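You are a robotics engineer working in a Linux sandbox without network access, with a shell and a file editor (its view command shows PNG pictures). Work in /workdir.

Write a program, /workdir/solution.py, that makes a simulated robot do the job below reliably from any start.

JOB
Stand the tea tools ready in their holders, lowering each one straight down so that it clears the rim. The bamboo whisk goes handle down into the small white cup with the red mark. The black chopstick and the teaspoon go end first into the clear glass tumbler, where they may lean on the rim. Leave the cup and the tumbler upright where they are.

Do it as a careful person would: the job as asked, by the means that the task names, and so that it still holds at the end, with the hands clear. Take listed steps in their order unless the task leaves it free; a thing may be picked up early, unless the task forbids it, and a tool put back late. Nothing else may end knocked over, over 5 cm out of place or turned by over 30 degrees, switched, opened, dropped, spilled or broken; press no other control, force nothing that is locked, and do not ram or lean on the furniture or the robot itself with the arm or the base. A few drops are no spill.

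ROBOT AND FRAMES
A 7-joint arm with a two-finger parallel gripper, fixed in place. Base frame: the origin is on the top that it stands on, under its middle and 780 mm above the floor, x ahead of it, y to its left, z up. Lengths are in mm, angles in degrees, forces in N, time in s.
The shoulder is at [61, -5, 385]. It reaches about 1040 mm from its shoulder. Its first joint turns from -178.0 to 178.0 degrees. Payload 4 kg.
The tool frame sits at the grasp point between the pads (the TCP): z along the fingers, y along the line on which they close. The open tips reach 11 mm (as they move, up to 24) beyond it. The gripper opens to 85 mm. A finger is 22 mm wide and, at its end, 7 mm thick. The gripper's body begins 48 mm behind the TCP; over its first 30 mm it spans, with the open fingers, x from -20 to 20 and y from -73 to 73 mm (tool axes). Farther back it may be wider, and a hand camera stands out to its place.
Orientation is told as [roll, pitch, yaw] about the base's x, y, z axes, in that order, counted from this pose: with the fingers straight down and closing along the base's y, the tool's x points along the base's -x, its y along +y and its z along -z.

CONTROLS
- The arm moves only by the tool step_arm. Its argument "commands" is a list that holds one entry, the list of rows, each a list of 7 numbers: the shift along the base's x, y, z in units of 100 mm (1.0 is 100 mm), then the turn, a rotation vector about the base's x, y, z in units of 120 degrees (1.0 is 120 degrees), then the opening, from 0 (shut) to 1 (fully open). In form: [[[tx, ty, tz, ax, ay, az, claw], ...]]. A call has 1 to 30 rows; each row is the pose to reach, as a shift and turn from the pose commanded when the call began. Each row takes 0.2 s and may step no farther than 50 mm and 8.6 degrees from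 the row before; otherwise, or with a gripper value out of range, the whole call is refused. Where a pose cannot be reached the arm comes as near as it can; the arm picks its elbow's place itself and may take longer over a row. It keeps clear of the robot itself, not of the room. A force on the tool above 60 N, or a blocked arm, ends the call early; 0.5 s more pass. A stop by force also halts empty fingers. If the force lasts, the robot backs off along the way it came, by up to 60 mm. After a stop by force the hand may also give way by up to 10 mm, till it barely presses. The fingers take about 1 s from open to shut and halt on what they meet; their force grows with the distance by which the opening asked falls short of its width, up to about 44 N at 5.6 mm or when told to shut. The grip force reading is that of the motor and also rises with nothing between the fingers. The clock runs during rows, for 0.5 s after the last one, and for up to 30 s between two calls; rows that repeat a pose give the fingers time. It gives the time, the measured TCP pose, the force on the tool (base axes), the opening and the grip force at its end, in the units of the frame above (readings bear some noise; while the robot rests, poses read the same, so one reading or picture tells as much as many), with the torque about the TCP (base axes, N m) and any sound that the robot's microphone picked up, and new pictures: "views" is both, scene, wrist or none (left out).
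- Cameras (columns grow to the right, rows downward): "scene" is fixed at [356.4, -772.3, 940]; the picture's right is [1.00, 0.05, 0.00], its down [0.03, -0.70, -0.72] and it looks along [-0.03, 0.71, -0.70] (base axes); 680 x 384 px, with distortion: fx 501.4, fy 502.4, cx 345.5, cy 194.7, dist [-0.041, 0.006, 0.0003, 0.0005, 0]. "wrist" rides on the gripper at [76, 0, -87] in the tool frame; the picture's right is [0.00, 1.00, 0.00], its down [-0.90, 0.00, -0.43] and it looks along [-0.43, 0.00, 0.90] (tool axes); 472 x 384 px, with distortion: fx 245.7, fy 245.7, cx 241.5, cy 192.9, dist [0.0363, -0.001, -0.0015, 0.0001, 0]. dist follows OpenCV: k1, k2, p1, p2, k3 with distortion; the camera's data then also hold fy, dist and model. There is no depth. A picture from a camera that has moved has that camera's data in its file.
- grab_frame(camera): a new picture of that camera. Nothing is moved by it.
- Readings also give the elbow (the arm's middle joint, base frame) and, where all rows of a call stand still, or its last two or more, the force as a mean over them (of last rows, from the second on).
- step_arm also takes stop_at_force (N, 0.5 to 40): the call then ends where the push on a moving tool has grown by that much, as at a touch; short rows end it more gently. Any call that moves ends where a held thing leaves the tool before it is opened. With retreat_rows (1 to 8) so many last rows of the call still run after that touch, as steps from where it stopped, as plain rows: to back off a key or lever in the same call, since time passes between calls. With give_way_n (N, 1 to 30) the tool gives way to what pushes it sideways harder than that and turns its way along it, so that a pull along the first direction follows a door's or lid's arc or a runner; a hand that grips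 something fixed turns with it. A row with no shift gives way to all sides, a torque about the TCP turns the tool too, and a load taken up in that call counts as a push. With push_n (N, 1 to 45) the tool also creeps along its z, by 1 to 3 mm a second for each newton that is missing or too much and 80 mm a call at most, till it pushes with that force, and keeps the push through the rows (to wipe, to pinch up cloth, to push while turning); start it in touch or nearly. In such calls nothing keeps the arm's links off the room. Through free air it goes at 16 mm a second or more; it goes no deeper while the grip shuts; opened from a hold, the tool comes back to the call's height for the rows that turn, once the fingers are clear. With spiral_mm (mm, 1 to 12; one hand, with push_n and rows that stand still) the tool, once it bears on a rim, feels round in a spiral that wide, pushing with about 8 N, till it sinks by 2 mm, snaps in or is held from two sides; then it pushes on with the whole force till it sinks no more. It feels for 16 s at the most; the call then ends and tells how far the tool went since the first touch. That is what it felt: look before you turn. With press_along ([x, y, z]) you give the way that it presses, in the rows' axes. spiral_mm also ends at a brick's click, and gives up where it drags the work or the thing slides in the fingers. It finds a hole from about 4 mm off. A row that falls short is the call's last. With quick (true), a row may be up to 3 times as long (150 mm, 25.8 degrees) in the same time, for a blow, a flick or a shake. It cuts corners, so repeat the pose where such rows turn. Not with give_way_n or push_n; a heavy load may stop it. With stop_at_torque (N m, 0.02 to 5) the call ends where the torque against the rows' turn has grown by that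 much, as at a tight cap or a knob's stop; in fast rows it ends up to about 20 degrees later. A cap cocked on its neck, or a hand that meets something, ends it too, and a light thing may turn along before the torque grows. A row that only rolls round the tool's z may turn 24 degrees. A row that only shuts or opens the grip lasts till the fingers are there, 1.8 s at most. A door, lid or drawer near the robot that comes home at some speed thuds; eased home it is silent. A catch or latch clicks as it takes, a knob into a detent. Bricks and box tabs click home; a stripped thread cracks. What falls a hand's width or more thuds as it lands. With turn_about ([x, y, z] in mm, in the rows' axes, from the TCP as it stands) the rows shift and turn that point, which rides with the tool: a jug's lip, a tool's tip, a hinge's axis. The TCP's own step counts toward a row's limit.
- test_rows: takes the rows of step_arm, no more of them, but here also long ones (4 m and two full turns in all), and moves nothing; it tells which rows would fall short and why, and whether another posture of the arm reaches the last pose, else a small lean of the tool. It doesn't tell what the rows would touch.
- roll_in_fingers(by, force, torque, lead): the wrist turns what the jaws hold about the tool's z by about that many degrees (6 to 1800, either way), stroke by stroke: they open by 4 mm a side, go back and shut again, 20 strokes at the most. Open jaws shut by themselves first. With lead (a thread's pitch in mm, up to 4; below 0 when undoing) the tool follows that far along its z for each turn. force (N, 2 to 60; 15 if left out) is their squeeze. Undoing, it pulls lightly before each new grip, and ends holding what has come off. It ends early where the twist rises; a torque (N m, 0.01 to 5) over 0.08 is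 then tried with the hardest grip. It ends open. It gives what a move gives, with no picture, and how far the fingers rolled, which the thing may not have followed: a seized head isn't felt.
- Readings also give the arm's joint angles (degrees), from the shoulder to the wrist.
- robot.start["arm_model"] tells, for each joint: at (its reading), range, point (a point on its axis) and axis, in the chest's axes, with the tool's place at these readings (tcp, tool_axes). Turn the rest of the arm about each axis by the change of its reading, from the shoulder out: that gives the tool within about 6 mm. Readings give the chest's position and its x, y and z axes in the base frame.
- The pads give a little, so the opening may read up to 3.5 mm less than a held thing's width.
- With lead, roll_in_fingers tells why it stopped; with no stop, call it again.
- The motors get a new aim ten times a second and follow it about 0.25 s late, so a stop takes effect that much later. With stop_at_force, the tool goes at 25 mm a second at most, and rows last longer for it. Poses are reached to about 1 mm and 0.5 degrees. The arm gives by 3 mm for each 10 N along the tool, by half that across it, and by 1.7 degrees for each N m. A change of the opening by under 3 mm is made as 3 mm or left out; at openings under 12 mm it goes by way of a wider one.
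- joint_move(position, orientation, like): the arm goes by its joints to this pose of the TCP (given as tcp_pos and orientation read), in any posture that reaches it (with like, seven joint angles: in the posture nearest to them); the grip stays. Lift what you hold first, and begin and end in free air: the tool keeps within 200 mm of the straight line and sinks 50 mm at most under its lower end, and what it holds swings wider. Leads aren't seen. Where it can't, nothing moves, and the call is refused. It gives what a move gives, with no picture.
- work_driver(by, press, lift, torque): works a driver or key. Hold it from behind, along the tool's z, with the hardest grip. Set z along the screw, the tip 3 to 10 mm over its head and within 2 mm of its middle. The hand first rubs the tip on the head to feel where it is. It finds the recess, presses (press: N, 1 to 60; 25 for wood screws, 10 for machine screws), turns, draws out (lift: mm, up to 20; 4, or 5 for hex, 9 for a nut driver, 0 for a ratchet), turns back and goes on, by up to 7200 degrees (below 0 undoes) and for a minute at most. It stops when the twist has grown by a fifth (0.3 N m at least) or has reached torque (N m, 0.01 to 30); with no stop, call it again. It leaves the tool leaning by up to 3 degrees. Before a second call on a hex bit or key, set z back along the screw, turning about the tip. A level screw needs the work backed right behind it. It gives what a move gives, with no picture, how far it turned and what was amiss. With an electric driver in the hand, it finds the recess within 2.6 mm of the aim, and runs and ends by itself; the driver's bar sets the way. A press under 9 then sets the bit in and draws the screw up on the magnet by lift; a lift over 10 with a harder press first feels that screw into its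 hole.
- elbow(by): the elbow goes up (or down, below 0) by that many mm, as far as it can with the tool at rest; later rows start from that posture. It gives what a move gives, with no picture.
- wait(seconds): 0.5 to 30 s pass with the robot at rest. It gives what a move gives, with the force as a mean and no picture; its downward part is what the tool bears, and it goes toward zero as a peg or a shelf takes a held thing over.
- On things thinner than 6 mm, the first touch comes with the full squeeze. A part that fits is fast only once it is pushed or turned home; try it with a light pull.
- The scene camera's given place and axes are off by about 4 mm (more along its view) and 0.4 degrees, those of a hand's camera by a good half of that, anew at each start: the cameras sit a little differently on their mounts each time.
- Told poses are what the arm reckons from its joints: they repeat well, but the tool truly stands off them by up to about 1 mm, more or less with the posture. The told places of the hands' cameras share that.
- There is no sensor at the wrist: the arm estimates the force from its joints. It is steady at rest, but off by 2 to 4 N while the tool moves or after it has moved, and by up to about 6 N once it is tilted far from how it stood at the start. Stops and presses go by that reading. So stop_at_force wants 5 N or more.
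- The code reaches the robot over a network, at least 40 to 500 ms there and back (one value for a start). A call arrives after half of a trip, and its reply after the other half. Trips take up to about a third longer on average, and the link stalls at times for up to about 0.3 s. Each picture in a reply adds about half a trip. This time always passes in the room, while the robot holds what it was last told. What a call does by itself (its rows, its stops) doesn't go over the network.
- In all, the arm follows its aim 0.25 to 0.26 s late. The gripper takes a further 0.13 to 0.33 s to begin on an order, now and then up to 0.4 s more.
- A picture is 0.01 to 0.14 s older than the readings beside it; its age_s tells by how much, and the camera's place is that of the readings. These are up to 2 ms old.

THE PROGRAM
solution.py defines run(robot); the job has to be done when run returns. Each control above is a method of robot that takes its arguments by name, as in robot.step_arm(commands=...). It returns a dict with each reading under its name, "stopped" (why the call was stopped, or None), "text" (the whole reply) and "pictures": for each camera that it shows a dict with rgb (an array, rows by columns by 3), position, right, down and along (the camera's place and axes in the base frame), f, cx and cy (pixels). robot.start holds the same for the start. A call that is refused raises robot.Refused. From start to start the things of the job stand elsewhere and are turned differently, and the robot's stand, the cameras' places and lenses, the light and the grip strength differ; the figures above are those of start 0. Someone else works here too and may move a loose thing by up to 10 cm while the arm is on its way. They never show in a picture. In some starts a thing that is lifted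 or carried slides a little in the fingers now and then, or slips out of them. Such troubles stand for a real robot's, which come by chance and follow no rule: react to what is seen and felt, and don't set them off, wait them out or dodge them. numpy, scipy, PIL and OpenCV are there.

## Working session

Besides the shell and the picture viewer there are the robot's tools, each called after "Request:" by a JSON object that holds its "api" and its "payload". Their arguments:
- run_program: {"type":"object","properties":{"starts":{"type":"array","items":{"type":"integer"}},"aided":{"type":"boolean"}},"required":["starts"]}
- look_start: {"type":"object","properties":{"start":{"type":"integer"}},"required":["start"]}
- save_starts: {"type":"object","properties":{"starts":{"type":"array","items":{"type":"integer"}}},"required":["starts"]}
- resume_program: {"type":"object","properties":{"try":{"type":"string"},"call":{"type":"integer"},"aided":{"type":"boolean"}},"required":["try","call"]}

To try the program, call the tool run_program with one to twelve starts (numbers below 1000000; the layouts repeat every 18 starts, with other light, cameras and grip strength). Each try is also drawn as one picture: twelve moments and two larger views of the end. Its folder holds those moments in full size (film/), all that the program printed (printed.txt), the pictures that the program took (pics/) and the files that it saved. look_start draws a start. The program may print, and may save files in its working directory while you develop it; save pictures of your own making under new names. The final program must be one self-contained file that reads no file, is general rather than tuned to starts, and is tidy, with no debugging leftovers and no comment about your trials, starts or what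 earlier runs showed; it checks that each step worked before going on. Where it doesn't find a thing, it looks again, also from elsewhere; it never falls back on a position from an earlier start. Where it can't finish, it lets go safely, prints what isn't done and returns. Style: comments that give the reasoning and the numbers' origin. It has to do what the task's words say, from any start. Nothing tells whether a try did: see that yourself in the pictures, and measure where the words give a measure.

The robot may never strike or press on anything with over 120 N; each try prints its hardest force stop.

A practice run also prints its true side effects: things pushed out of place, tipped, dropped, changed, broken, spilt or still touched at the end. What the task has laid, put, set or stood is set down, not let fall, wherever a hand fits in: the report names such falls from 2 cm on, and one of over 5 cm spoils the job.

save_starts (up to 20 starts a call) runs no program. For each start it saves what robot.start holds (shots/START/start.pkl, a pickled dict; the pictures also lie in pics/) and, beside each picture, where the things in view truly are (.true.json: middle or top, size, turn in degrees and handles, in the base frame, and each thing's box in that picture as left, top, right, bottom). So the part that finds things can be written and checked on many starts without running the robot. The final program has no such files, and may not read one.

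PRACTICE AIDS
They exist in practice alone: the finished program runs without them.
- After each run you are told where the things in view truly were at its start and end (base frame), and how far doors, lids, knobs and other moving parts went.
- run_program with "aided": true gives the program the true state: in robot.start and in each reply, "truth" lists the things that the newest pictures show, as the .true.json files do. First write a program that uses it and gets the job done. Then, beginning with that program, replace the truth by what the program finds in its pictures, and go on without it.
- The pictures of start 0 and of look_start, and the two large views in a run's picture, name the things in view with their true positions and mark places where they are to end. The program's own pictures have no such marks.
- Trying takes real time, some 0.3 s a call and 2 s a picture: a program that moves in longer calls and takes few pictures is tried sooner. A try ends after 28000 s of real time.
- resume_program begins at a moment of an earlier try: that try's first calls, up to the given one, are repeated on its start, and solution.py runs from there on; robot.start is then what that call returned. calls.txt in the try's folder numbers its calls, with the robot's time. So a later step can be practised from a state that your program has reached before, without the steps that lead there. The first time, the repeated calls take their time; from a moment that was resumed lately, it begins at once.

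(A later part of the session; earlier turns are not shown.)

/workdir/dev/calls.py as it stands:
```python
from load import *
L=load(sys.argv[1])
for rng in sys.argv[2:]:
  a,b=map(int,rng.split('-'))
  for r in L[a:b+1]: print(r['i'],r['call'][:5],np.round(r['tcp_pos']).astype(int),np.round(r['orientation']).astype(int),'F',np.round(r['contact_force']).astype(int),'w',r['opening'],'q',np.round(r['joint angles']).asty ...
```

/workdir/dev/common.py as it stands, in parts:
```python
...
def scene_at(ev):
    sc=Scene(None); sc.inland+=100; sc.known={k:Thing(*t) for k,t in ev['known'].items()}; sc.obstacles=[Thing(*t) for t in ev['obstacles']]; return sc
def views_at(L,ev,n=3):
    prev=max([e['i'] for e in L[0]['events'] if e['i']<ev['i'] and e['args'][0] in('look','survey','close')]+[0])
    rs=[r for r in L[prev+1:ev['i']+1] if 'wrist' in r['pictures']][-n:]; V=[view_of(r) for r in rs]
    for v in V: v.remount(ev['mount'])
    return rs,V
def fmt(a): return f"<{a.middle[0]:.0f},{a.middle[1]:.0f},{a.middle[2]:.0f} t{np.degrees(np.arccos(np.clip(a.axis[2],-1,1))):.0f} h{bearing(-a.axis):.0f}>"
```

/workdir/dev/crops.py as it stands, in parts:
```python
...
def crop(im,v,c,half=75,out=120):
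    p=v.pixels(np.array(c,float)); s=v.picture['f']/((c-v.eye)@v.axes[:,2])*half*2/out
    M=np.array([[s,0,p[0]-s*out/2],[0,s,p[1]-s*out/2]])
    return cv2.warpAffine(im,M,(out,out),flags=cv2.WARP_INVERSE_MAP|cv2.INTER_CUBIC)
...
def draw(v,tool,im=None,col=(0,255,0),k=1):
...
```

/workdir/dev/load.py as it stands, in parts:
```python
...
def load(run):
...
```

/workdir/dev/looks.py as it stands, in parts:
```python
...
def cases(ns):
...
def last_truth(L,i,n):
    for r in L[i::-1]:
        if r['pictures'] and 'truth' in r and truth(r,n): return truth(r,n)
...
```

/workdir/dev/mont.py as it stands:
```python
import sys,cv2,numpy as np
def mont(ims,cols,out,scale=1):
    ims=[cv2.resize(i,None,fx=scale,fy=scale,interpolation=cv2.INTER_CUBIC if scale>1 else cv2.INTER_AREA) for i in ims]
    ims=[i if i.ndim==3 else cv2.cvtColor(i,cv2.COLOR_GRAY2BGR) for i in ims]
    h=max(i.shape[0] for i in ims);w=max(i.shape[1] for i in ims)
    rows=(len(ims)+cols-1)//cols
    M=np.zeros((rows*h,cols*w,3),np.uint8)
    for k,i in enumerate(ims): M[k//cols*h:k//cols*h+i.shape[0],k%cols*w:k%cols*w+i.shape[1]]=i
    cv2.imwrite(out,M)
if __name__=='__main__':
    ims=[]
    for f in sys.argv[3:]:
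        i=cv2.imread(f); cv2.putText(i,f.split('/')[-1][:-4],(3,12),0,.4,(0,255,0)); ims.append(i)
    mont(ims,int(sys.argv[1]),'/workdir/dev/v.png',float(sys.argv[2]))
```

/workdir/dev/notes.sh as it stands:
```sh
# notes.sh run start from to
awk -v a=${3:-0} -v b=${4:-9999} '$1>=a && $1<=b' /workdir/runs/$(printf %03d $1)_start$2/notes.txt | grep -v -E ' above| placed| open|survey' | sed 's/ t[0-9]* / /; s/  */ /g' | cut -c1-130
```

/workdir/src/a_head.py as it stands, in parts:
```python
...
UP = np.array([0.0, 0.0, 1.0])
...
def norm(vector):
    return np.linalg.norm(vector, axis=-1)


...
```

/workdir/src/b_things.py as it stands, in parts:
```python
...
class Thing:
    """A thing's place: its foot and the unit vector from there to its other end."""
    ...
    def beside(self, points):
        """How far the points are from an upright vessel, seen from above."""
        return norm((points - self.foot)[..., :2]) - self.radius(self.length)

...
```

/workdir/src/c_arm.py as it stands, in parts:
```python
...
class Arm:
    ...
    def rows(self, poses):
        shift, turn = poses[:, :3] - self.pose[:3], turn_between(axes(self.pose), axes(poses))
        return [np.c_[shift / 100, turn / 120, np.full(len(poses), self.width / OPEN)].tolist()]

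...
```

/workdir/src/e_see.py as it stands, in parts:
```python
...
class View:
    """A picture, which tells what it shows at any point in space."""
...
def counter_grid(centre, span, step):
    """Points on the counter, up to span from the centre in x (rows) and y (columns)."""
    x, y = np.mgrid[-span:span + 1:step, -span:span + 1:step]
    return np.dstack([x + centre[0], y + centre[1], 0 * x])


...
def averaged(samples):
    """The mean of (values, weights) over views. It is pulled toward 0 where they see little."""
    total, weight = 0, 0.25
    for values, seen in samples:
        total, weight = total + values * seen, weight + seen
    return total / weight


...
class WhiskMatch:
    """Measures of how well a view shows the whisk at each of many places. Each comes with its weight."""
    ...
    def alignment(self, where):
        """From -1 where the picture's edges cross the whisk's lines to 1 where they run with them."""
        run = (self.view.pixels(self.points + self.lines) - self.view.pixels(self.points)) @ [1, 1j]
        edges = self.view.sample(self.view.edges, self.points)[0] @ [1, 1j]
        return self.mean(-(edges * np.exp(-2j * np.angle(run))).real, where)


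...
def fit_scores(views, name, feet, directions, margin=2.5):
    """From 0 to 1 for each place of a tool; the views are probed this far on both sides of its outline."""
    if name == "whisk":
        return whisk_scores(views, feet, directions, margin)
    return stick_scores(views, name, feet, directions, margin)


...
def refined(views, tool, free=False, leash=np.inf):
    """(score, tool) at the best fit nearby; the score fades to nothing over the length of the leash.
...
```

```bash
cd /workdir && sh dev/notes.sh 17 104 0 200; echo; sh dev/notes.sh 17 110 0 100;  sh dev/notes.sh 17 110 190 300; cat dev/logtail.py; ls runs/017_start104 runs/017_start104/film
```

```text
40 look whisk 0.43 <whisk 501,79,54 t0 h-180>
46 look cup 0.78 <cup 672,268,22 t0 h-180>
46 plan cost 4.0 flip 0 along 95 hand [-80. 0. -0.] to [672. 268. 105. -15. 0. -0.] final [0. 0.]
50 close 100 0.31 [-2. 0.7 -0. ] 0 1.00
52 close 45 0.01 [-6.9 15.3 0. ] 0 1.00
52 SETBACK it is no longer where it was
62 look whisk 0.39 <whisk 492,119,54 t180 h-180>
68 look cup 0.98 <cup 672,270,22 t0 h-180>
69 plan cost 20.2 flip 1 along 80 hand [-45. 65. -0.] to [529. 49. 28. -60. -36. -0.] final [-101. -0.]
74 close 100 0.15 [ 7.6 -5.3 0. ] 0 1.00
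74 SETBACK it is no longer where it was
84 look whisk 0.25 <whisk 492,119,54 t180 h-180>
91 look cup 0.85 <cup 674,268,22 t0 h-180>
92 plan cost 23.5 flip 1 along 80 hand [-45. 65. -0.] to [529. 49. 28. -60. -36. -0.] final [-101. -0.]
97 close 100 0.15 [ 5.9 -4.6 0. ] 0 1.00
97 SETBACK it is no longer where it was
107 look whisk 0.23 <whisk 492,119,54 t180 h-180>
116 look cup 0.86 <cup 674,268,22 t0 h-180>
116 plan cost 28.8 flip 1 along 80 hand [-30. 65. -0.] to [529. 49. 28. -60. -36. -0.] final [-101. -0.]
120 close 100 0.18 [-0.6 0.6 0. ] 0 1.00
122 close 45 0.23 [-0.5 0.3 0. ] 0 1.00
124 grip 22.10 | w 23.2 F 0.3
130 touch -1.58 | w 23.2 F -0.3
143 look whisk 1.31 <whisk 521,80,21 t79 h-66>
150 look cup 0.99 <cup 672,270,22 t0 h-180>
151 plan cost 32.3 flip 1 along 80 hand [-66. -6. -0.] to [534. 36. 31. -60. -6. -0.] final [-101. -0.]
155 close 100 0.91 [ 0.6 -0.1 0. ] 0 1.00
157 close 45 0.71 [1. 1.9 0. ] 0 1.00
159 grip 22.10 | w 23.2 F -2.2
164 touch -0.67 | w 23.2 F 0.5
174 look whisk 1.27 <whisk 522,59,21 t79 h-60>
181 look cup 0.87 <cup 674,268,22 t0 h-180>
181 plan cost 30.0 flip 0 along 95 hand [-44. 52. 11.] to [675. 265. 104. -45. -30. 17.] final [0. 0.]
185 close 100 1.18 [-0.2 0.5 0. ] 0 1.00
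187 close 45 1.17 [-0.9 0.1 0. ] 0 1.00
189 grip 58.00 | w 56.4 F 0.5
193 held <whisk 674,268,123 t0 h157> 0.80 <whisk 673,266,124 t5 h165> [-5.5 -1.1 1.4]
196 touch -1.64 | w 56.0 F 0.7

39 look whisk 0.30 <whisk 514,67,54 t0 h-180>
47 look cup 0.77 <cup 836,116,22 t0 h-180>
48 plan cost 4.2 flip 0 along 95 hand [-60. -20. -0.] to [ 835. 115. 105. -150. -20. -0.] final [0. 0.]
52 close 100 0.13 [ 1.8 3.3 -0. ] 0 1.00
54 close 45 0.00 [ -5.9 -12.6 -0. ] 0 1.00
54 SETBACK it is no longer where it was
65 look whisk 0.49 <whisk 398,65,21 t79 h-163>
73 look whisk 0.62 <whisk 398,65,21 t79 h-162>
79 look cup 0.92 <cup 836,116,22 t0 h-180>
79 plan cost 10.0 flip 0 along 95 hand [198. 19. -0.] to [833. 119. 102. 135. -60. -0.] final [0. 0.]
84 close 100 1.01 [-0.8 0.2 0. ] 0 1.00
86 close 45 1.23 [-0.3 -0.1 0. ] 0 1.00
88 grip 58.00 | w 57.4 F 1.3
92 held <whisk 836,116,123 t0 h-45> 0.83 <whisk 838,116,121 t2 h-55> [ 3.6 -2.1 -1.9]
95 touch 1.60 | w 57.4 F 1.3
191 touch 1.11 | w 8.9 F -0.9
205 look teaspoon 0.08 <teasp 321,-238,6 t90 h36>
213 look tumbler 0.65 <tumbl 374,-126,46 t0 h-180>
219 look whisk 0.30 <whisk 824,112,58 t12 h-13>
225 look cup 0.58 <cup 834,114,22 t0 h-180>
225 plan cost 4.2 flip 0 along 95 hand [-100. -19. 12.] to [ 833. 113. 105. -150. -20. -0.] final [0. 0.]
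230 close 100 0.13 [0.8 2. 0. ] 0 1.00
232 close 45 0.19 [17.2 9.1 0. ] 0 1.00
232 SETBACK it is no longer where it was
241 look whisk 0.35 <whisk 837,116,59 t1 h104>
249 look chopstick 0.54 <chops 339,-102,103 t38 h-29>
258 look teaspoon 0.10 <teasp 331,-232,6 t90 h37>
264 look tumbler 0.63 <tumbl 374,-128,46 t0 h-180>


import pickle, time
class Logger:
    def __init__(s,robot): s.robot=robot; s.start=robot.start; s.Refused=robot.Refused; s.log=[dict(robot.start,call='start',tag='start')]; s.tag='survey'; s.state=robot.start; s.events=[]
    def __getattr__(s,name):
        def f(**kw):
            r=getattr(s.robot,name)(**kw)
            if not isinstance(r,dict): return r
            if 'tcp_pos' in r: s.state=r
            if name=='test_rows': return r
            e={k:v for k,v in s.state.items() if k not in('pictures','truth')}; e.update(r); e.update(call=name,tag=s.tag,kw=kw)
            e['pictures']={c:{k:v for k,v in p.items() if k!='rgb'} for c,p in r.get('pictures',{}).items()}
            s.log.append(e)
            return r
        return f
    def save(s):
        s.log[0]['pictures']={c:{k:v for k,v in p.items() if k!='rgb'} for c,p in s.start['pictures'].items()}
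        s.log[0]['events']=s.events
        pickle.dump(s.log,open('log.pkl','wb'))
def _fmt(a):
    if isinstance(a,Thing): return f"<{a.name[:5]} {a.middle[0]:.0f},{a.middle[1]:.0f},{a.middle[2]:.0f} t{np.degrees(np.arccos(np.clip(a.axis[2],-1,1))):.0f} h{bearing(-a.axis):.0f}>"
    if isinstance(a,Plan): g=a.grasp; return f"cost {a.cost:.1f} flip {int(g.thing.flipped)} along {g.along} hand {np.round(g.hand(a.route[0])[3:])} to {np.round(g.hand(a.down))} final {np.round(a.final[4:])}"
    if isinstance(a,np.ndarray): return str(a.round(1))
    if isinstance(a,(float,np.floating)): return f"{a:.2f}"
    return str(a)
def _plain(t): return (t.name,t.foot,t.axis)
def LOG(*a):
    r=_robot.state
    print(len(_robot.log)-1,f"t{r['time']:.0f}",*map(_fmt,a),*([f"| w {r['opening']} F {r['contact_force'][2]}"] if a[0] in('touch','grip','above','placed','open') else []),file=_notes,flush=True)
    if _scene: _robot.events.append(dict(i=len(_robot.log)-1,args=[_plain(x) if isinstance(x,Thing) else _fmt(x) if isinstance(x,Plan) else x for x in a],mount=_scene[0].mount.copy(),known={k:_plain(t) for k,t in _scene[0].known.items()},obstacles=[_plain(t) for t in _scene[0].obstacles]))
_scene=[]; _survey=Scene.survey; _sb=Setback.__init__
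def survey(self):
    _scene[:]=[self]; _robot.tag='survey'; _survey(self); _robot.tag=''
    LOG('survey',len(self.sweep),self.mount,*self.known.values(),[t.name[:3] for t in self.obstacles])
Scene.survey=survey
def sb(self,why): _sb(self,why); LOG('SETBACK',why[:60])
Setback.__init__=sb
_run=run
def run(robot):
    global _robot,_notes
    _robot=Logger(robot); _notes=open('notes.txt','w')
    try: _run(_robot)
    finally: _robot.save()
runs/017_start104:
calls.txt
film
film.png
log.pkl
notes.txt
pics
printed.txt
solution.py

runs/017_start104/film:
00_0s.png
01_27s.png
02_88s.png
03_113s.png
04_145s.png
05_184s.png
06_249s.png
07_312s.png
08_388s.png
09_481s.png
10_628s.png
11_739s.png
```

View /workdir/runs/017_start104/film.png

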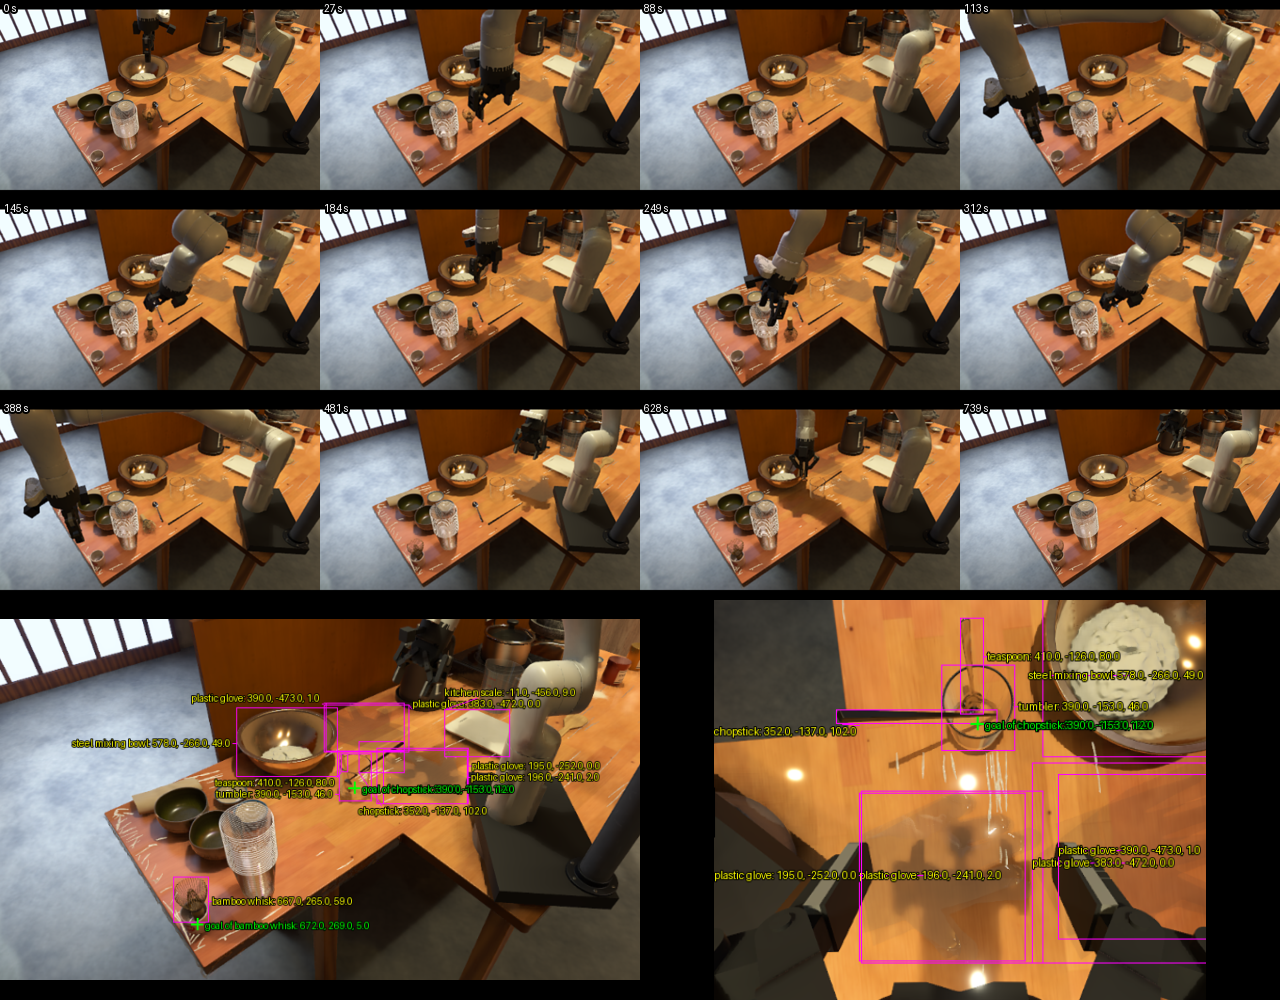

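```bash
cd /workdir && cat dev/looks.py dev/load.py dev/c2.py; cat runs/017_start104/printed.txt; sh dev/notes.sh 17 104 200 400
```

```text
"""collect all close looks with truth; evaluate in-holder and on-counter scores"""
from crops import *
def cases(ns):
  for run in runs(*ns):
    L=load(run)
    if 'events' in L[0]:
        k=0
        for ev in L[0]['events']:
            if ev['args'][0]=='look':
                rs,V=views_at(L,ev); k+=1
                if V and k<18: yield run,L,rs,V,scene_at(ev),ev['args'][1]
    else:
        G=groups(L); F=fixed(L)
        e=mount_error([view_of(r) for tag,rs in G for r in rs if tag.split()[0] in('survey','look')][:16],counter_grid((480,0),540,2))
        for tag,rs in G:
            if tag.split()[0] in('look','check') and 'stack' not in tag:
                V=[view_of(r) for r in rs]
                for v in V: v.remount(e)
                yield run,L,rs,V,scene_at(dict(known={n:(n,F[n][0],UP) for n in FLOORS},obstacles=[(n,p,UP) for n in F if n not in FLOORS for p in F[n]])),tag.split()[1]
def last_truth(L,i,n):
    for r in L[i::-1]:
        if r['pictures'] and 'truth' in r and truth(r,n): return truth(r,n)
if __name__=='__main__':
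  R={}
  for run,L,rs,V,sc,what in cases([*map(int,sys.argv[2:])]):
    for n in sys.argv[1].split(','):
        if what not in(n,HOLDERS[n]) and not(n=='teaspoon' and what=='chopstick'): continue
        t=last_truth(L,rs[-1]['i'],n); c=np.array(t['centre'],float); h=sc.known[HOLDERS[n]]
        inside=h.beside(c)<25 and c[2]>45; ctr=c if what==n else h.foot
        if what=='chopstick' and n!=what and last_truth(L,rs[-1]['i'],what)['centre'][2]<45: continue
        if n=='teaspoon': sc.known['chopstick']=sc.fits(V,'chopstick',counter_grid(ctr,200,2))[0][1]
        fits=sc.fits(V,n,counter_grid(ctr,200,2)); isin=lambda f:h.beside(f.middle)<25 and f.middle[2]>40 and (n!='whisk' or abs(f.foot[2]-5)<1)
        good=lambda f:norm(f.middle-c)<14 and(n!='whisk' or abs(np.degrees(np.arccos(np.clip(f.axis[2],-1,1)))-t['tilt'])<12)
        key=f"{run}:{rs[-1]['i']}"
        add=lambda k,l:R.setdefault((n,k),[]).append((round(max(l+[0]),2),key))
        if inside: add('in true',[s for s,f in fits if good(f)]); add('in wrongpose/true',[s/max([s for s,f in fits if good(f)]+[.01]) for s,f in fits if isin(f) and not good(f)])
        else:
            add('in false',[s for s,f in fits if isin(f)])
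            if what==n: add(('inv' if t['tilt']>170 and n=='whisk' else 'on')+' true',[s for s,f in fits if good(f)])
        add('on false',[s for s,f in fits if not isin(f) and norm((f.middle-c)[:2])>40])
  for k,l in R.items():
    l=sorted(l,reverse=not k[1].endswith(' true')); print(k,len(l),'median',l[len(l)//2][0],*[f"{a}({b})" for a,b in l[:5]])
import pickle,glob,cv2,sys,os,numpy as np
def rundir(run):
    run=str(run)
    if '_' in run:
        a,b=run.split('_'); return f'/workdir/runs/{int(a):03d}_start{b}'
    return glob.glob(f'/workdir/runs/{int(run):03d}_*')[0]
def load(run):
    d=rundir(run)
    L=pickle.load(open(d+'/log.pkl','rb'))
    for cam in('wrist','scene'):
        fs=sorted(glob.glob(f'{d}/pics/*_{cam}.png'),key=lambda f:int(os.path.basename(f).split('_')[0]))
        es=[r for r in L if cam in r['pictures']]
        assert len(fs)>=len(es),(d,len(fs),len(es))
        for r,f in zip(es,fs[len(fs)-len(es):]): r['pictures'][cam]['file']=f
    for i,r in enumerate(L): r['i']=i
    return L
def pic(r,cam=None):
    cam=cam or list(r['pictures'])[0]
    p=dict(r['pictures'][cam]); p['rgb']=cv2.imread(p['file'])[:,:,::-1].copy(); return p
if __name__=='__main__':
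    from mont import mont
    ims=[]
    for a in sys.argv[3:]:
        run,idx=a.split(':'); L=load(run)
        for i in idx.split(','):
            for r in ([L[int(i)]] if i.isdigit() else [r for r in L if r['pictures'] and r['tag'].startswith(i.replace('_',' '))]):
                im=pic(r)['rgb'][:,:,::-1].copy(); cv2.putText(im,f"{run}:{r['i']} {r['tag']}",(3,12),0,.4,(0,255,0)); ims.append(im if im.shape[1]<500 else cv2.resize(im,None,fx=472/680,fy=472/680))
    mont(ims,int(sys.argv[1]),'/workdir/dev/v.png',float(sys.argv[2]))
from looks import *
ims=[]
for w in sys.argv[1:]:
    run,i=w.split(':'); L=load(run); E=[e for e in L[0]['events'] if e['i']<=int(i)]; name=[e['args'][1] for e in E if e['args'][0]=='look' and e['args'][1] in HOLDERS][-1]; ev=[e for e in E if e['args'][0]=='close'][-1]
    rs,V=views_at(L,ev,1); k=Thing(*ev['known'][name]); t=last_truth(L,ev['i'],name); s,f=refined(V,k,False); print(w,fmt(k),fmt(f),t['centre'],t['yaw'])
    ims.append(draw(V[0],f,draw(V[0],k),(255,255,0))[:330,90:390])
mont(ims,4,'v.png')
The whisk needs another attempt: it is no longer where it was.
The whisk needs another attempt: it is no longer where it was.
The whisk needs another attempt: it is no longer where it was.
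The whisk stands in the cup.
The chopstick stands in the tumbler.
The teaspoon stands in the tumbler.
208 look whisk 0.44 <whisk 670,265,59 t3 h34>
215 look chopstick 0.50 <chops 342,-28,3 t90 h-135>
224 look tumbler 0.92 <tumbl 392,-154,46 t0 h-180>
224 plan cost 4.5 flip 0 along 136 hand [-135. 20. -0.] to [ 376. -182. 156. -120. -70. -0.] final [-0. 35.]
229 close 100 0.47 [-0.2 0.2 0. ] 1.00 1.00
231 close 45 0.55 [-0.3 0.3 0. ] 1.19 1.00
233 touch 0.19 | w 22.4 F 1.2
235 grip 5.86 | w 5.6 F 0.5
241 touch 1.11 | w 5.6 F -1.7
254 look chopstick 0.56 <chops 354,-137,102 t39 h-27>
263 look teaspoon 0.40 <teasp 476,-24,6 t90 h-66>
270 look tumbler 0.84 <tumbl 392,-154,46 t0 h-180>
271 plan cost 7.3 flip 0 along 92 hand [-66. 30. -0.] to [ 390. -157. 116. -120. -60. -0.] final [0. 0.]
276 close 100 0.42 [-0.5 -0.2 0. ] 0.27 1.00
278 close 45 0.45 [0. 0. 0.] -0.29 1.00
280 touch 0.12 | w 23.6 F 2.0
282 grip 7.21 | w 8.0 F 2.0
288 touch -2.81 | w 7.6 F -1.6
301 look teaspoon 0.10 <teasp 332,-230,6 t90 h36>
307 look tumbler 0.73 <tumbl 392,-154,46 t0 h-180>
314 look whisk 0.41 <whisk 667,264,59 t1 h161>
324 look chopstick 0.58 <chops 355,-137,102 t39 h-26>
332 look teaspoon 0.10 <teasp 321,-239,6 t90 h36>
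338 look tumbler 0.76 <tumbl 392,-154,46 t0 h-180>
```

```bash
cd /workdir/dev && export OMP_NUM_THREADS=1 OPENBLAS_NUM_THREADS=1 && cat crops.py show.py | head -80; python3 - <<'E'
from load import *
for run,a,b in (('17_104',325,340),('17_110',213,242),('17_111',170,240),('17_105',93,112)):
    L=load(run); print(run,[r['i'] for r in L[a:b] if r['pictures']])
E
```

```text
from common import *
def crop(im,v,c,half=75,out=120):
    p=v.pixels(np.array(c,float)); s=v.picture['f']/((c-v.eye)@v.axes[:,2])*half*2/out
    M=np.array([[s,0,p[0]-s*out/2],[0,s,p[1]-s*out/2]])
    return cv2.warpAffine(im,M,(out,out),flags=cv2.WARP_INVERSE_MAP|cv2.INTER_CUBIC)
def g2(im): return np.repeat(np.clip(im*255,0,255).astype(np.uint8)[...,None],3,2)
if __name__=='__main__':
  rows=[]
  for run in runs(7):
    L=load(run); G=groups(L); 
    t=[truth(r,'whisk') for r in [L[0]]+G[0][1] if truth(r,'whisk')][-1]; c=np.array(t['centre'],float)
    V=sorted([view_of(r) for r in G[0][1]],key=lambda v:-v.sample(v.hue,c[None,None])[1][0,0]+norm(v.eye-c)/5000)[:3]
    rows.append(np.hstack([crop(im,v,c) for v in V for im in (v.picture['rgb'][:,:,::-1],g2(v.hue+.2),g2(v.cues[...,2]),g2(v.cues[...,3]))]))
  cv2.imwrite('v.png',np.vstack(rows))
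def draw(v,tool,im=None,col=(0,255,0),k=1):
    im=v.picture['rgb'][:,:,::-1].copy() if im is None else im
    s=np.linspace(0,tool.length,24); c=tool.at(s); side=unit(np.cross(tool.axis,c-v.eye))
    for sg in(1,-1): cv2.polylines(im,[np.int32(((v.pixels(c+sg*side*tool.radius(s)[:,None])+.5)*k-.5)*8)],False,col,1,cv2.LINE_AA,3)
    if tool.name not in RESTING:
      a=unit(np.cross(tool.axis,[.3,.5,.1])); b=np.cross(tool.axis,a); t=np.linspace(0,6.283,30)[:,None]
      for s in ((0,tool.length) if tool.name!='whisk' else (0,50,tool.length)):
        cv2.polylines(im,[np.int32(((v.pixels(tool.at(s)+tool.radius(s)*(a*np.cos(t)+b*np.sin(t)))+.5)*k-.5)*8)],False,col,1,cv2.LINE_AA,3)
    return im
"""show.py name half run:i ... : crops with cues around the truth"""
from looks import *
rows=[]; n=sys.argv[1]; half=int(sys.argv[2])
for w in sys.argv[3:]:
    run,i=w.split(':'); L=load(run); ev=[e for e in L[0]['events'] if e['i']==int(i) and e['args'][0] in('look','close')][0]; rs,V=views_at(L,ev)
    t=last_truth(L,rs[-1]['i'],n); c=np.array(t['centre'],float) if t else Thing(*ev['known'][n]).middle; print(w,t and {k:t[k] for k in t if k not in('box','name')})
    rows.append(np.hstack([crop(im,v,c,out=140,half=half) for v in V for im in (v.picture['rgb'][:,:,::-1],g2(v.cues[...,0+2*(n=='whisk')]),g2(v.cues[...,1+2*(n=='whisk')]))]))
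mont(rows,1,'v.png')
17_104 [327, 330, 332, 334, 336, 338]
17_110 [213, 215, 217, 219, 221, 223, 225, 230, 232, 237, 239, 241]
17_111 [172, 174, 179, 181, 205, 207, 209, 211, 213, 216, 221, 223]
17_105 [97, 99]
```

```bash
cd /workdir && sh dev/notes.sh 17 111 85 240; python3 dev/calls.py 17_111 98-106; python3 dev/calls.py 17_111 184-194; sh dev/notes.sh 17 105 90 200; python3 dev/calls.py 17_105 102-112
```

```text
90 look tumbler 0.91 <tumbl 402,-134,46 t0 h-180>
90 plan cost 4.0 flip 0 along 136 hand [-130. 20. -0.] to [ 386. -162. 156. -120. -70. -0.] final [-0. 35.]
95 close 100 0.41 [-0.2 0.2 0. ] -2.62 1.00
97 close 45 0.49 [-0.2 0.1 0. ] -1.86 1.00
99 touch 0.09 | w 22.4 F 0.6
101 grip 5.86 | w 5.6 F 0.3
102 SETBACK the way is out of reach
105 touch -0.50 | w 5.6 F 0.4
118 look chopstick 0.58 <chops 372,22,3 t90 h-130>
127 look tumbler 0.90 <tumbl 402,-134,46 t0 h-180>
128 plan cost 13.7 flip 0 along 136 hand [-130. 30. -0.] to [ 418. -118. 161. 45. -60. -0.] final [ 12. -33.]
132 close 100 0.33 [-0.2 0.2 0. ] -0.10 1.00
134 close 45 0.46 [ 0.1 -0.1 0. ] 0.68 1.00
136 touch 0.12 | w 22.4 F 0.4
138 grip 5.86 | w 5.6 F 0.3
146 touch -0.64 | w 5.6 F 0.4
158 look chopstick 0.58 <chops 367,-116,102 t39 h-29>
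166 look teaspoon 0.48 <teasp 477,-54,6 t90 h121>
174 look tumbler 0.77 <tumbl 402,-134,46 t0 h-180>
174 plan cost 17.5 flip 1 along 80 hand [-59. 50. 0.] to [ 401. -135. 113. -135. -40. -0.] final [0. 0.]
179 close 100 0.26 [-0.6 -0.4 0. ] -2.06 1.00
181 close 45 0.24 [0.4 0.3 0. ] 8.94 1.00
183 touch 0.25 | w 22.1 F -0.3
185 grip 6.00 | w 6.3 F 0.7
191 SETBACK the tumbler's floor is not there
198 touch 1.50 | w 5.9 F 0.0
209 look teaspoon 0.41 <teasp 474,-46,6 t90 h121>
216 look tumbler 0.74 <tumbl 402,-134,46 t0 h-180>
216 plan cost 21.3 flip 1 along 80 hand [121. -40. -0.] to [ 401. -136. 108. 60. 50. -0.] final [0. 0.]
221 close 100 0.32 [0.5 0.3 0. ] 1.99 1.00
223 close 45 0.30 [0.3 0.2 0. ] 4.26 1.00
225 touch 0.14 | w 22.1 F 0.9
227 grip 6.00 | w 6.3 F 0.3
233 touch -5.03 | w 6.3 F -0.2
98 step_ [391  45  36] [ 0 20 50] F [ 0 -1  2] w 22.4 q [-120  -91  -98  110  -74   80  -82] el [262 369 371] 
99 step_ [390  45  26] [ 0 20 50] F [ 0 -1  1] w 22.4 q [-120  -92  -99  110  -75   79  -82] el [263 369 364] 13: the force on the tool changed by as much as was ask
100 step_ [390  45  26] [ 0 20 50] F [ 0 -1  0] w 22.4 q [-120  -92  -99  110  -75   79  -82] el [262 369 364] 
101 step_ [390  45  26] [ 0 20 50] F [ 0 -1  0] w 5.6 q [-120  -92  -99  110  -75   79  -82] el [263 369 365] 
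102 step_ [390  46  57] [ 0 20 50] F [ 1  1 -1] w 5.6 q [-120  -89  -96  111  -71   80  -82] el [262 370 387] 
103 step_ [390  45  67] [ 0 20 50] F [ 0  0 -1] w 5.6 q [-120  -88  -95  111  -70   81  -81] el [261 370 394] 
104 step_ [390  45  37] [ 0 20 50] F [ 0  0 -1] w 5.6 q [-120  -91  -98  110  -73   79  -82] el [262 369 373] 
105 step_ [390  45  26] [ 0 20 50] F [-1  0  0] w 5.6 q [-121  -92  -99  110  -74   79  -82] el [263 368 366] 12: the force on the tool changed by as much as was ask
106 step_ [390  45  26] [ 0 20 50] F [0 0 0] w 5.6 q [-121  -92  -99  110  -74   79  -82] el [263 368 366] 
184 step_ [460 -27  24] [  0  50 121] F [ 0 -2 -1] w 22.1 q [  68   84   46  124    6   -2 -117] el [222 386 426] 
185 step_ [460 -27  25] [  0  50 121] F [ 0 -3  1] w 6.3 q [  68   84   46  124    6   -2 -117] el [221 387 425] 
186 step_ [460 -27  54] [  0  50 122] F [-1 -3 -2] w 6.3 q [  69   79   48  126    8   -1 -115] el [218 383 458] 
187 step_ [461  -6 200] [ 0  5 83] F [-1  0  0] w 6.3 q [ 21  31  25 112 -12  42 -87] el [265  72 745] 
188 step_ [ 390 -146  216] [  0 -40  45] F [ 2  1 -2] w 6.3 q [-47  32  13 126 -60  55 -26] el [ 209 -167  741] 
189 step_ [ 402 -134  172] [  0 -40  45] F [ 1 -1 -2] w 6.3 q [-46  39  10 127 -68  50 -18] el [ 238 -195  713] 
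190 step_ [ 401 -135  123] [  0 -40  45] F [ 1 -1 -2] w 6.3 q [-49  47   7 127 -76  46  -8] el [ 257 -236  672] 
191 step_ [ 402 -134  104] [  0 -40  45] F [ 0 -2 -1] w 6.3 q [-50  50   6 127 -79  45  -4] el [ 266 -249  654] 
192 step_ [ 402 -135  162] [  0 -40  45] F [ 1 -1 -2] w 6.3 q [-48  40   9 127 -70  49 -16] el [ 240 -206  705] 
193 step_ [ 390 -147  228] [  0 -40  45] F [ 0  1 -2] w 5.9 q [-47  30  13 125 -58  56 -29] el [ 200 -160  748] 
194 step_ [459 -15 228] [ 0  2 81] F [ 0  0 -1] w 5.9 q [ 15  27  22 111 -10  45 -88] el [245  44 760] 
92 look tumbler 0.86 <tumbl 362,-104,46 t0 h-180>
93 plan cost 3.8 flip 0 along 136 hand [-135. 20. 0.] to [ 356. -127. 156. -105. -70. -0.] final [12. 33.]
97 close 100 0.43 [ 0.4 -0.4 0. ] 0.83 1.00
99 close 45 0.49 [ 0.6 -0.6 0. ] 1.03 1.00
101 touch -0.01 | w 21.6 F 1.6
103 grip 5.86 | w 4.4 F 1.3
109 SETBACK the tumbler's floor is not there
116 touch -0.20 | w 4.4 F 2.8
127 look chopstick 0.48 <chops 394,30,3 t90 h-135>
135 look chopstick 0.48 <chops 394,30,3 t90 h-135>
143 look tumbler 0.84 <tumbl 362,-104,46 t0 h-180>
144 plan cost 6.7 flip 0 along 136 hand [-135. 10. -0.] to [368. -82. 152. 75. -80. -0.] final [-12. -33.]
149 close 100 0.48 [ 0.6 -0.6 0. ] 0.70 1.00
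151 close 45 0.55 [ 0.6 -0.6 0. ] 2.05 1.00
153 touch 0.15 | w 21.6 F 1.2
155 grip 5.86 | w 5.7 F 1.3
157 SETBACK the move ended early (stopped in row 5: the held thing left 
167 look chopstick 0.49 <chops 393,30,3 t90 h-135>
175 look tumbler 0.94 <tumbl 362,-104,46 t0 h-180>
176 plan cost 6.6 flip 0 along 136 hand [-135. 0. -0.] to [ 362. -134. 148. -90. -90. -0.] final [22. 28.]
180 close 100 0.38 [ 0.1 -0.1 0. ] 0.92 1.00
182 close 45 0.39 [ 0.2 -0.2 0. ] 2.36 1.00
184 touch 0.30 | w 22.5 F 1.3
186 grip 5.86 | w 5.7 F 0.3
192 touch 4.30 | w 5.7 F -1.9
102 step_ [362  -4  26] [ 0 20 45] F [0 0 2] w 21.6 q [  25   56   20  119  -14   25 -133] el [380 143 618] 
103 step_ [362  -4  26] [ 0 20 45] F [0 0 1] w 4.4 q [  25   56   20  119  -14   25 -133] el [380 143 618] 
104 step_ [362  -4  57] [ 0 20 45] F [-1  0  2] w 4.4 q [  26   52   22  119  -13   28 -133] el [360 142 644] 
105 step_ [ 354 -121  282] [  0 -65  74] F [ 0  0 -3] w 4.4 q [-66  44  -6 107 -38  84 -23] el [ 175 -268  688] 
106 step_ [ 355 -127  260] [ -1 -70  76] F [-1 -1 -1] w 4.4 q [-67  52  -8 103 -37  86 -21] el [ 183 -305  647] 
107 step_ [ 355 -127  216] [ -1 -70  76] F [-2  2 -2] w 4.4 q [-67  57  -7 102 -37  82 -18] el [ 195 -326  614] 
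108 step_ [ 356 -127  166] [ -1 -70  76] F [-1  1 -1] w 4.4 q [-66  64  -7 100 -37  79 -15] el [ 207 -347  572] 
109 step_ [ 356 -127  148] [ -1 -70  76] F [ 0  0 -2] w 4.4 q [-66  66  -6  99 -37  78 -14] el [ 211 -354  555] 
110 step_ [ 355 -127  206] [  0 -70  75] F [-3  1 -3] w 4.4 q [-66  59  -7 102 -37  82 -17] el [ 200 -331  604] 
111 step_ [ 356 -128  292] [  0 -70  75] F [-2  1 -3] w 4.4 q [-67  48  -8 103 -37  89 -24] el [ 176 -289  668] 
112 step_ [357 -76 286] [  0 -20  58] F [-1  0  1] w 4.4 q [-38  10  -4 125 -25  49 -70] el [113 -49 799] 
```

```bash
cd /workdir/dev && export OMP_NUM_THREADS=1 OPENBLAS_NUM_THREADS=1 && cat common.py | head -60; cat > t110.py <<'E'
from looks import *
L=load('17_110'); rows=[]
for i in (219,241):
    ev=[e for e in L[0]['events'] if e['i']==i and e['args'][0]=='look'][0]; rs,V=views_at(L,ev); sc=scene_at(ev)
    fits=sc.fits(V,'whisk',counter_grid(sc.known['cup'].foot,200,2))
    print([(round(s,2),fmt(f)) for s,f in fits[:5]],[v.eye.round() for v in V])
    tr=Thing('whisk',np.array([837,116,5.]),UP); print('true',refined(V,tr,True)[0],fmt(refined(V,tr,True)[1]), [fit_scores([v],'whisk',tr.foot[None],tr.axis[None]).round(2) for v in V])
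    rows.append(np.hstack([crop(im,v,tr.middle,out=200,half=70) for v in V for im in (v.picture['rgb'][:,:,::-1],draw(v,Thing(*ev['args'][3])))]))
mont(rows,1,'v.png')
E
python3 t110.py
```

```text
import sys,time,glob,os; sys.path.insert(0,'/workdir/dev')
from load import *
from mont import mont
exec(''.join(open(f).read() for f in sorted(glob.glob('/workdir/src/[a-h]_*.py'))))
NAMES={'bamboo whisk':'whisk','teaspoon':'teaspoon','chopstick':'chopstick','small cup':'cup','sake cup':'cup','tumbler':'tumbler','plastic cup':'cup stack','steel mixing bowl':'mixing bowl','tea bowl':'tea bowl','small dish':'dish'}
def view_of(r,cam='wrist'):
    R=Rotation.from_euler('xyz',r['orientation'],degrees=True).as_matrix()*[-1,1,-1]
    b=hand_balls(round(r['opening'])); b=b[b[:,2]>-80]
    v=View(pic(r,cam)); c=level(np.arange(0,360,30))@v.axes.T
    return v.without(r['tcp_pos']+R@x[:3]+(x[3]+3)*c for x in b)
def groups(L):
    out=[]
    for r in L[1:]:
        if 'wrist' not in r['pictures']: continue
        if out and out[-1][0]==r['tag'] and (r['tag']=='survey' or len(out[-1][1])<3): out[-1][1].append(r)
        else: out.append((r['tag'],[r]))
    return out
def truth(r,name):
    for t in r['truth']:
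        if NAMES.get(t['name'])==name and ('centre' in t or name in('cup','tumbler')): return t
def fixed(L):
    d={}
    for r in L:
        for n in('cup','tumbler','cup stack','mixing bowl'):
            t=truth(r,n) if 'truth' in r else None
            if t and n not in d: d[n]=[np.r_[t.get('centre',t.get('top'))[:2],0]]; yaw=t['yaw'] if n=='cup stack' else locals().get('yaw')
    R=Rotation.from_euler('z',yaw+135,degrees=True); k=d['cup stack'][0]
    for n,l in (('mixing bowl',[(578,-266)]),('dish',[(633,-33),(698,-96)]),('tea bowl',[(685,69),(787,-3)])): d[n]=[k+R.apply([x-574,y-175,0]) for x,y in l]
    return d
def runs(*ns): return [f"{int(os.path.basename(d)[:3])}_{d.split('start')[1]}" for n in ns for d in sorted(glob.glob(f'/workdir/runs/{n:03d}_*'))]
class Dummy: pass
def scene_at(ev):
    sc=Scene(None); sc.inland+=100; sc.known={k:Thing(*t) for k,t in ev['known'].items()}; sc.obstacles=[Thing(*t) for t in ev['obstacles']]; return sc
def views_at(L,ev,n=3):
    prev=max([e['i'] for e in L[0]['events'] if e['i']<ev['i'] and e['args'][0] in('look','survey','close')]+[0])
    rs=[r for r in L[prev+1:ev['i']+1] if 'wrist' in r['pictures']][-n:]; V=[view_of(r) for r in rs]
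    for v in V: v.remount(ev['mount'])
    return rs,V
def fmt(a): return f"<{a.middle[0]:.0f},{a.middle[1]:.0f},{a.middle[2]:.0f} t{np.degrees(np.arccos(np.clip(a.axis[2],-1,1))):.0f} h{bearing(-a.axis):.0f}>"
[(np.float64(0.3), '<824,112,58 t12 h-13>'), (np.float64(0.29), '<824,112,58 t12 h-14>'), (np.float64(0.29), '<824,112,58 t12 h-17>'), (np.float64(0.29), '<824,112,58 t12 h-12>'), (np.float64(0.21), '<828,109,54 t0 h-180>')] [array([743.,  57., 364.]), array([745., 168., 383.]), array([730., 113., 383.])]
true 0.22684169139173632 <837,116,59 t1 h156> [array([0.11]), array([0.15]), array([0.14])]
[(np.float64(0.35), '<837,116,59 t1 h104>'), (np.float64(0.35), '<837,117,59 t2 h82>'), (np.float64(0.34), '<838,117,59 t3 h86>'), (np.float64(0.19), '<824,110,56 t18 h28>'), (np.float64(0.14), '<842,107,54 t180 h-180>')] [array([728.,  53., 364.]), array([773., 208., 364.]), array([828.,  -1., 364.])]
true 0.3463225375800883 <837,117,59 t1 h104> [array([0.14]), array([0.22]), array([0.28])]
```

View /workdir/dev/v.png

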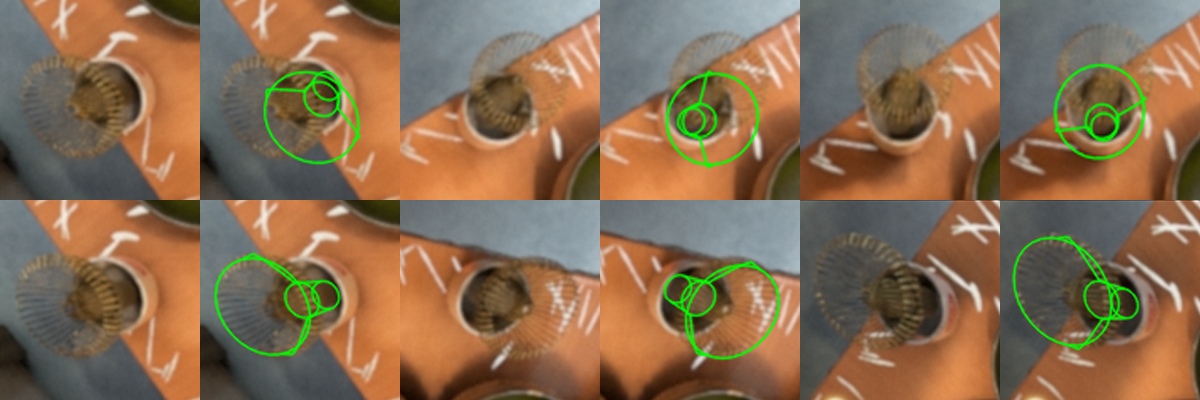

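```bash
cd /workdir/dev && export OMP_NUM_THREADS=1 OPENBLAS_NUM_THREADS=1 && ls ../runs | cut -c1-3 | uniq -c | tr '\n' ' '; ls; cat > wk.py <<'E'
"""cache whisk looks (views + truth) for quick experiments"""
from looks import *
C=[]
for run,L,rs,V,sc,what in cases(range(7,17)):
    if what!='whisk': continue
    t=last_truth(L,rs[-1]['i'],'whisk')
    C.append(dict(key=f"{run}:{rs[-1]['i']}",V=[(v.picture,v.eye,v.axes,v.open) for v in V],known={k:(x.name,x.foot,x.axis) for k,x in sc.known.items()},obstacles=[(x.name,x.foot,x.axis) for x in sc.obstacles],t=t))
L=load('17_110')
for i in (219,241):
    ev=[e for e in L[0]['events'] if e['i']==i and e['args'][0]=='look'][0]; rs,V=views_at(L,ev)
    C.append(dict(key=f"17_110:{i}",V=[(v.picture,v.eye,v.axes,v.open) for v in V],known=ev['known'],obstacles=ev['obstacles'],t=dict(centre=[837,116,59],tilt=0)))
pickle.dump(C,open('/tmp/wk.pkl','wb')); print(len(C))
E
python3 wk.py
```

```text
      1 002       1 003       1 004       1 005       1 006       8 007       1 008       6 009       3 010       1 011       4 012       4 013       1 014       4 015       5 016       8 017 aided_run.py
base.py
build.sh
c2.py
c3.py
calls.py
close.py
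common.py
crops.py
dump.py
e_see_old.py
exp_hand.py
exp_spoon.py
hand.py
hand2.py
held.py
held2.py
held3.py
ik.py
layouts.pkl
layouts.py
load.py
logtail.py
looks.py
m0.png
m1.png
m2.png
maps.py
mont.py
notes.sh
o1.txt
o2.txt
plantest.py
plantest2.py
pt.sh
replay.py
ringtest.py
s0.png
show.py
spoon.py
stub.py
sub.py
sum.sh
survey_run.py
t1.py
t10.py
t10b.py
t11.py
t110.py
t12.py
t13.py
t2.py
t3.py
t4.py
t5.py
t6.py
t7.py
t8.py
t9.py
tooltest.py
v.png
v2.png
w0.png
w1.py
w10.py
w11.py
w12.py
w13.py
w2.py
w3.py
w4.py
w5.py
w6.py
w7.py
w8.py
w9.py
wa.pkl
wb.pkl
wc.pkl
wcal.pkl
wd.pkl
wdata.py
wf.pklTraceback (most recent call last):
  File "/workdir/dev/wk.py", line 4, in <module>
    for run,L,rs,V,sc,what in cases(range(7,17)):
                              ~~~~~^^^^^^^^^^^^^
  File "/workdir/dev/looks.py", line 5, in cases
    L=load(run)
  File "/workdir/dev/load.py", line 9, in load
    L=pickle.load(open(d+'/log.pkl','rb'))
                  ~~~~^^^^^^^^^^^^^^^^^^^
FileNotFoundError: [Errno 2] No such file or directory: '/workdir/runs/011_start56/log.pkl'
```

```bash
cd /workdir/dev && export OMP_NUM_THREADS=1 OPENBLAS_NUM_THREADS=1 && sed -i 's/range(7,17)/(7,8,9,10,12,13,14,15,16)/' wk.py && python3 wk.py && cat > wk2.py <<'E'
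from looks import *
C=pickle.load(open('/tmp/wk.pkl','rb'))
def mk(p,e,a,o):
    v=View(p); v.eye,v.axes,v.open=e,a,o; return v
rows=[]
for c in C:
    V=[mk(*x) for x in c['V']]; sc=scene_at(c); t=c['t']; ctr=np.array(t['centre'],float)
    fits=sc.fits(V,'whisk',counter_grid(ctr,200,2))
    good=lambda f:norm(f.middle-ctr)<8 and abs(np.degrees(np.arccos(np.clip(f.axis[2],-1,1)))-t['tilt'])<10
    kind='in' if sc.known['cup'].beside(ctr)<20 and ctr[2]>45 else 'up' if t['tilt']<20 else 'inv' if t['tilt']>160 else 'ly'
    for s,f in fits:
        ms=[WhiskMatch(v,f.foot[None],f.axis[None],2.5) for v in V]
        al=averaged(m.alignment(m.tines) for m in ms)[0]
        rows.append((c['key'],kind,good(f),norm(f.middle-ctr),s,al))
pickle.dump(rows,open('/tmp/wk2.pkl','wb'))
for kind in('in','up','inv','ly'):
    for lab,sel in(('good',lambda r:r[2]),('near',lambda r:not r[2] and r[3]<40 and r[4]>.1),('far',lambda r:r[3]>=40 and r[4]>.05)):
        a=np.array([r[4:] for r in rows if r[1]==kind and sel(r)])
        if len(a): print(kind,lab,len(a),'score',np.percentile(a[:,0],[0,10,50,90,100]).round(2),'align',np.percentile(a[:,1],[0,10,50,90,100]).round(2))
E
time python3 wk2.py
```

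```text
Traceback (most recent call last):
  File "/workdir/dev/wk.py", line 4, in <module>
    for run,L,rs,V,sc,what in cases((7,8,9,10,12,13,14,15,16)):
                              ~~~~~^^^^^^^^^^^^^^^^^^^^^^^^^^^
  File "/workdir/dev/looks.py", line 5, in cases
    L=load(run)
  File "/workdir/dev/load.py", line 9, in load
    L=pickle.load(open(d+'/log.pkl','rb'))
                  ~~~~^^^^^^^^^^^^^^^^^^^
FileNotFoundError: [Errno 2] No such file or directory: '/workdir/runs/014_start58/log.pkl'
python3.13: can't open file '/workdir/dev/wk2.py': [Errno 2] No such file or directory

real	0m0.015s
user	0m0.010s
sys	0m0.005s
```

```bash
cd /workdir/dev && export OMP_NUM_THREADS=1 OPENBLAS_NUM_THREADS=1 && sed -i 's/13,14,15/13,15/' wk.py && python3 wk.py; cat > wk2.py <<'E'
from looks import *
C=pickle.load(open('/tmp/wk.pkl','rb'))
def mk(p,e,a,o):
    v=View(p); v.eye,v.axes,v.open=e,a,o; return v
rows=[]
for c in C:
    V=[mk(*x) for x in c['V']]; sc=scene_at(c); t=c['t']; ctr=np.array(t['centre'],float)
    fits=sc.fits(V,'whisk',counter_grid(ctr,200,2))
    good=lambda f:norm(f.middle-ctr)<8 and abs(np.degrees(np.arccos(np.clip(f.axis[2],-1,1)))-t['tilt'])<10
    kind='in' if sc.known['cup'].beside(ctr)<20 and ctr[2]>45 else 'up' if t['tilt']<20 else 'inv' if t['tilt']>160 else 'ly'
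    for s,f in fits:
        ms=[WhiskMatch(v,f.foot[None],f.axis[None],2.5) for v in V]
        al=averaged(m.alignment(m.tines) for m in ms)[0]
        rows.append((c['key'],kind,good(f),norm(f.middle-ctr),s,al))
pickle.dump(rows,open('/tmp/wk2.pkl','wb'))
for kind in('in','up','inv','ly'):
    for lab,sel in(('good',lambda r:r[2]),('near',lambda r:not r[2] and r[3]<40 and r[4]>.1),('far',lambda r:r[3]>=40 and r[4]>.05)):
        a=np.array([r[4:] for r in rows if r[1]==kind and sel(r)])
        if len(a): print(kind,lab,len(a),'score',np.percentile(a[:,0],[0,10,50,90,100]).round(2),'align',np.percentile(a[:,1],[0,10,50,90,100]).round(2))
E
time python3 wk2.py
```

```text
111
in good 153 score [0.19 0.28 0.42 0.54 0.6 ] align [-0.1  -0.07 -0.03  0.18  0.3 ]
in near 164 score [0.1  0.12 0.17 0.29 0.44] align [-0.25 -0.18 -0.08  0.01  0.13]
in far 113 score [0.05 0.05 0.07 0.1  0.14] align [-0.24 -0.07  0.04  0.16  0.36]
up good 49 score [0.16 0.24 0.34 0.47 0.5 ] align [-0.1  -0.    0.06  0.11  0.14]
up near 45 score [0.11 0.12 0.15 0.2  0.24] align [-0.13 -0.09 -0.04 -0.02  0.  ]
up far 14 score [0.05 0.06 0.06 0.09 0.12] align [-0.13 -0.11  0.05  0.22  0.29]
inv good 23 score [0.07 0.13 0.22 0.28 0.29] align [-0.03  0.02  0.09  0.1   0.14]
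inv near 6 score [0.1  0.1  0.12 0.13 0.13] align [-0.12 -0.12 -0.1  -0.08 -0.05]
ly good 31 score [0.08 0.13 0.24 1.02 1.53] align [0.03 0.23 0.33 0.42 0.45]
ly near 1 score [0.21 0.21 0.21 0.21 0.21] align [0.17 0.17 0.17 0.17 0.17]
ly far 8 score [0.05 0.05 0.08 0.15 0.16] align [-0.07 -0.05 -0.02  0.05  0.08]
real	3m24.956s
user	3m22.817s
sys	0m6.992s
```

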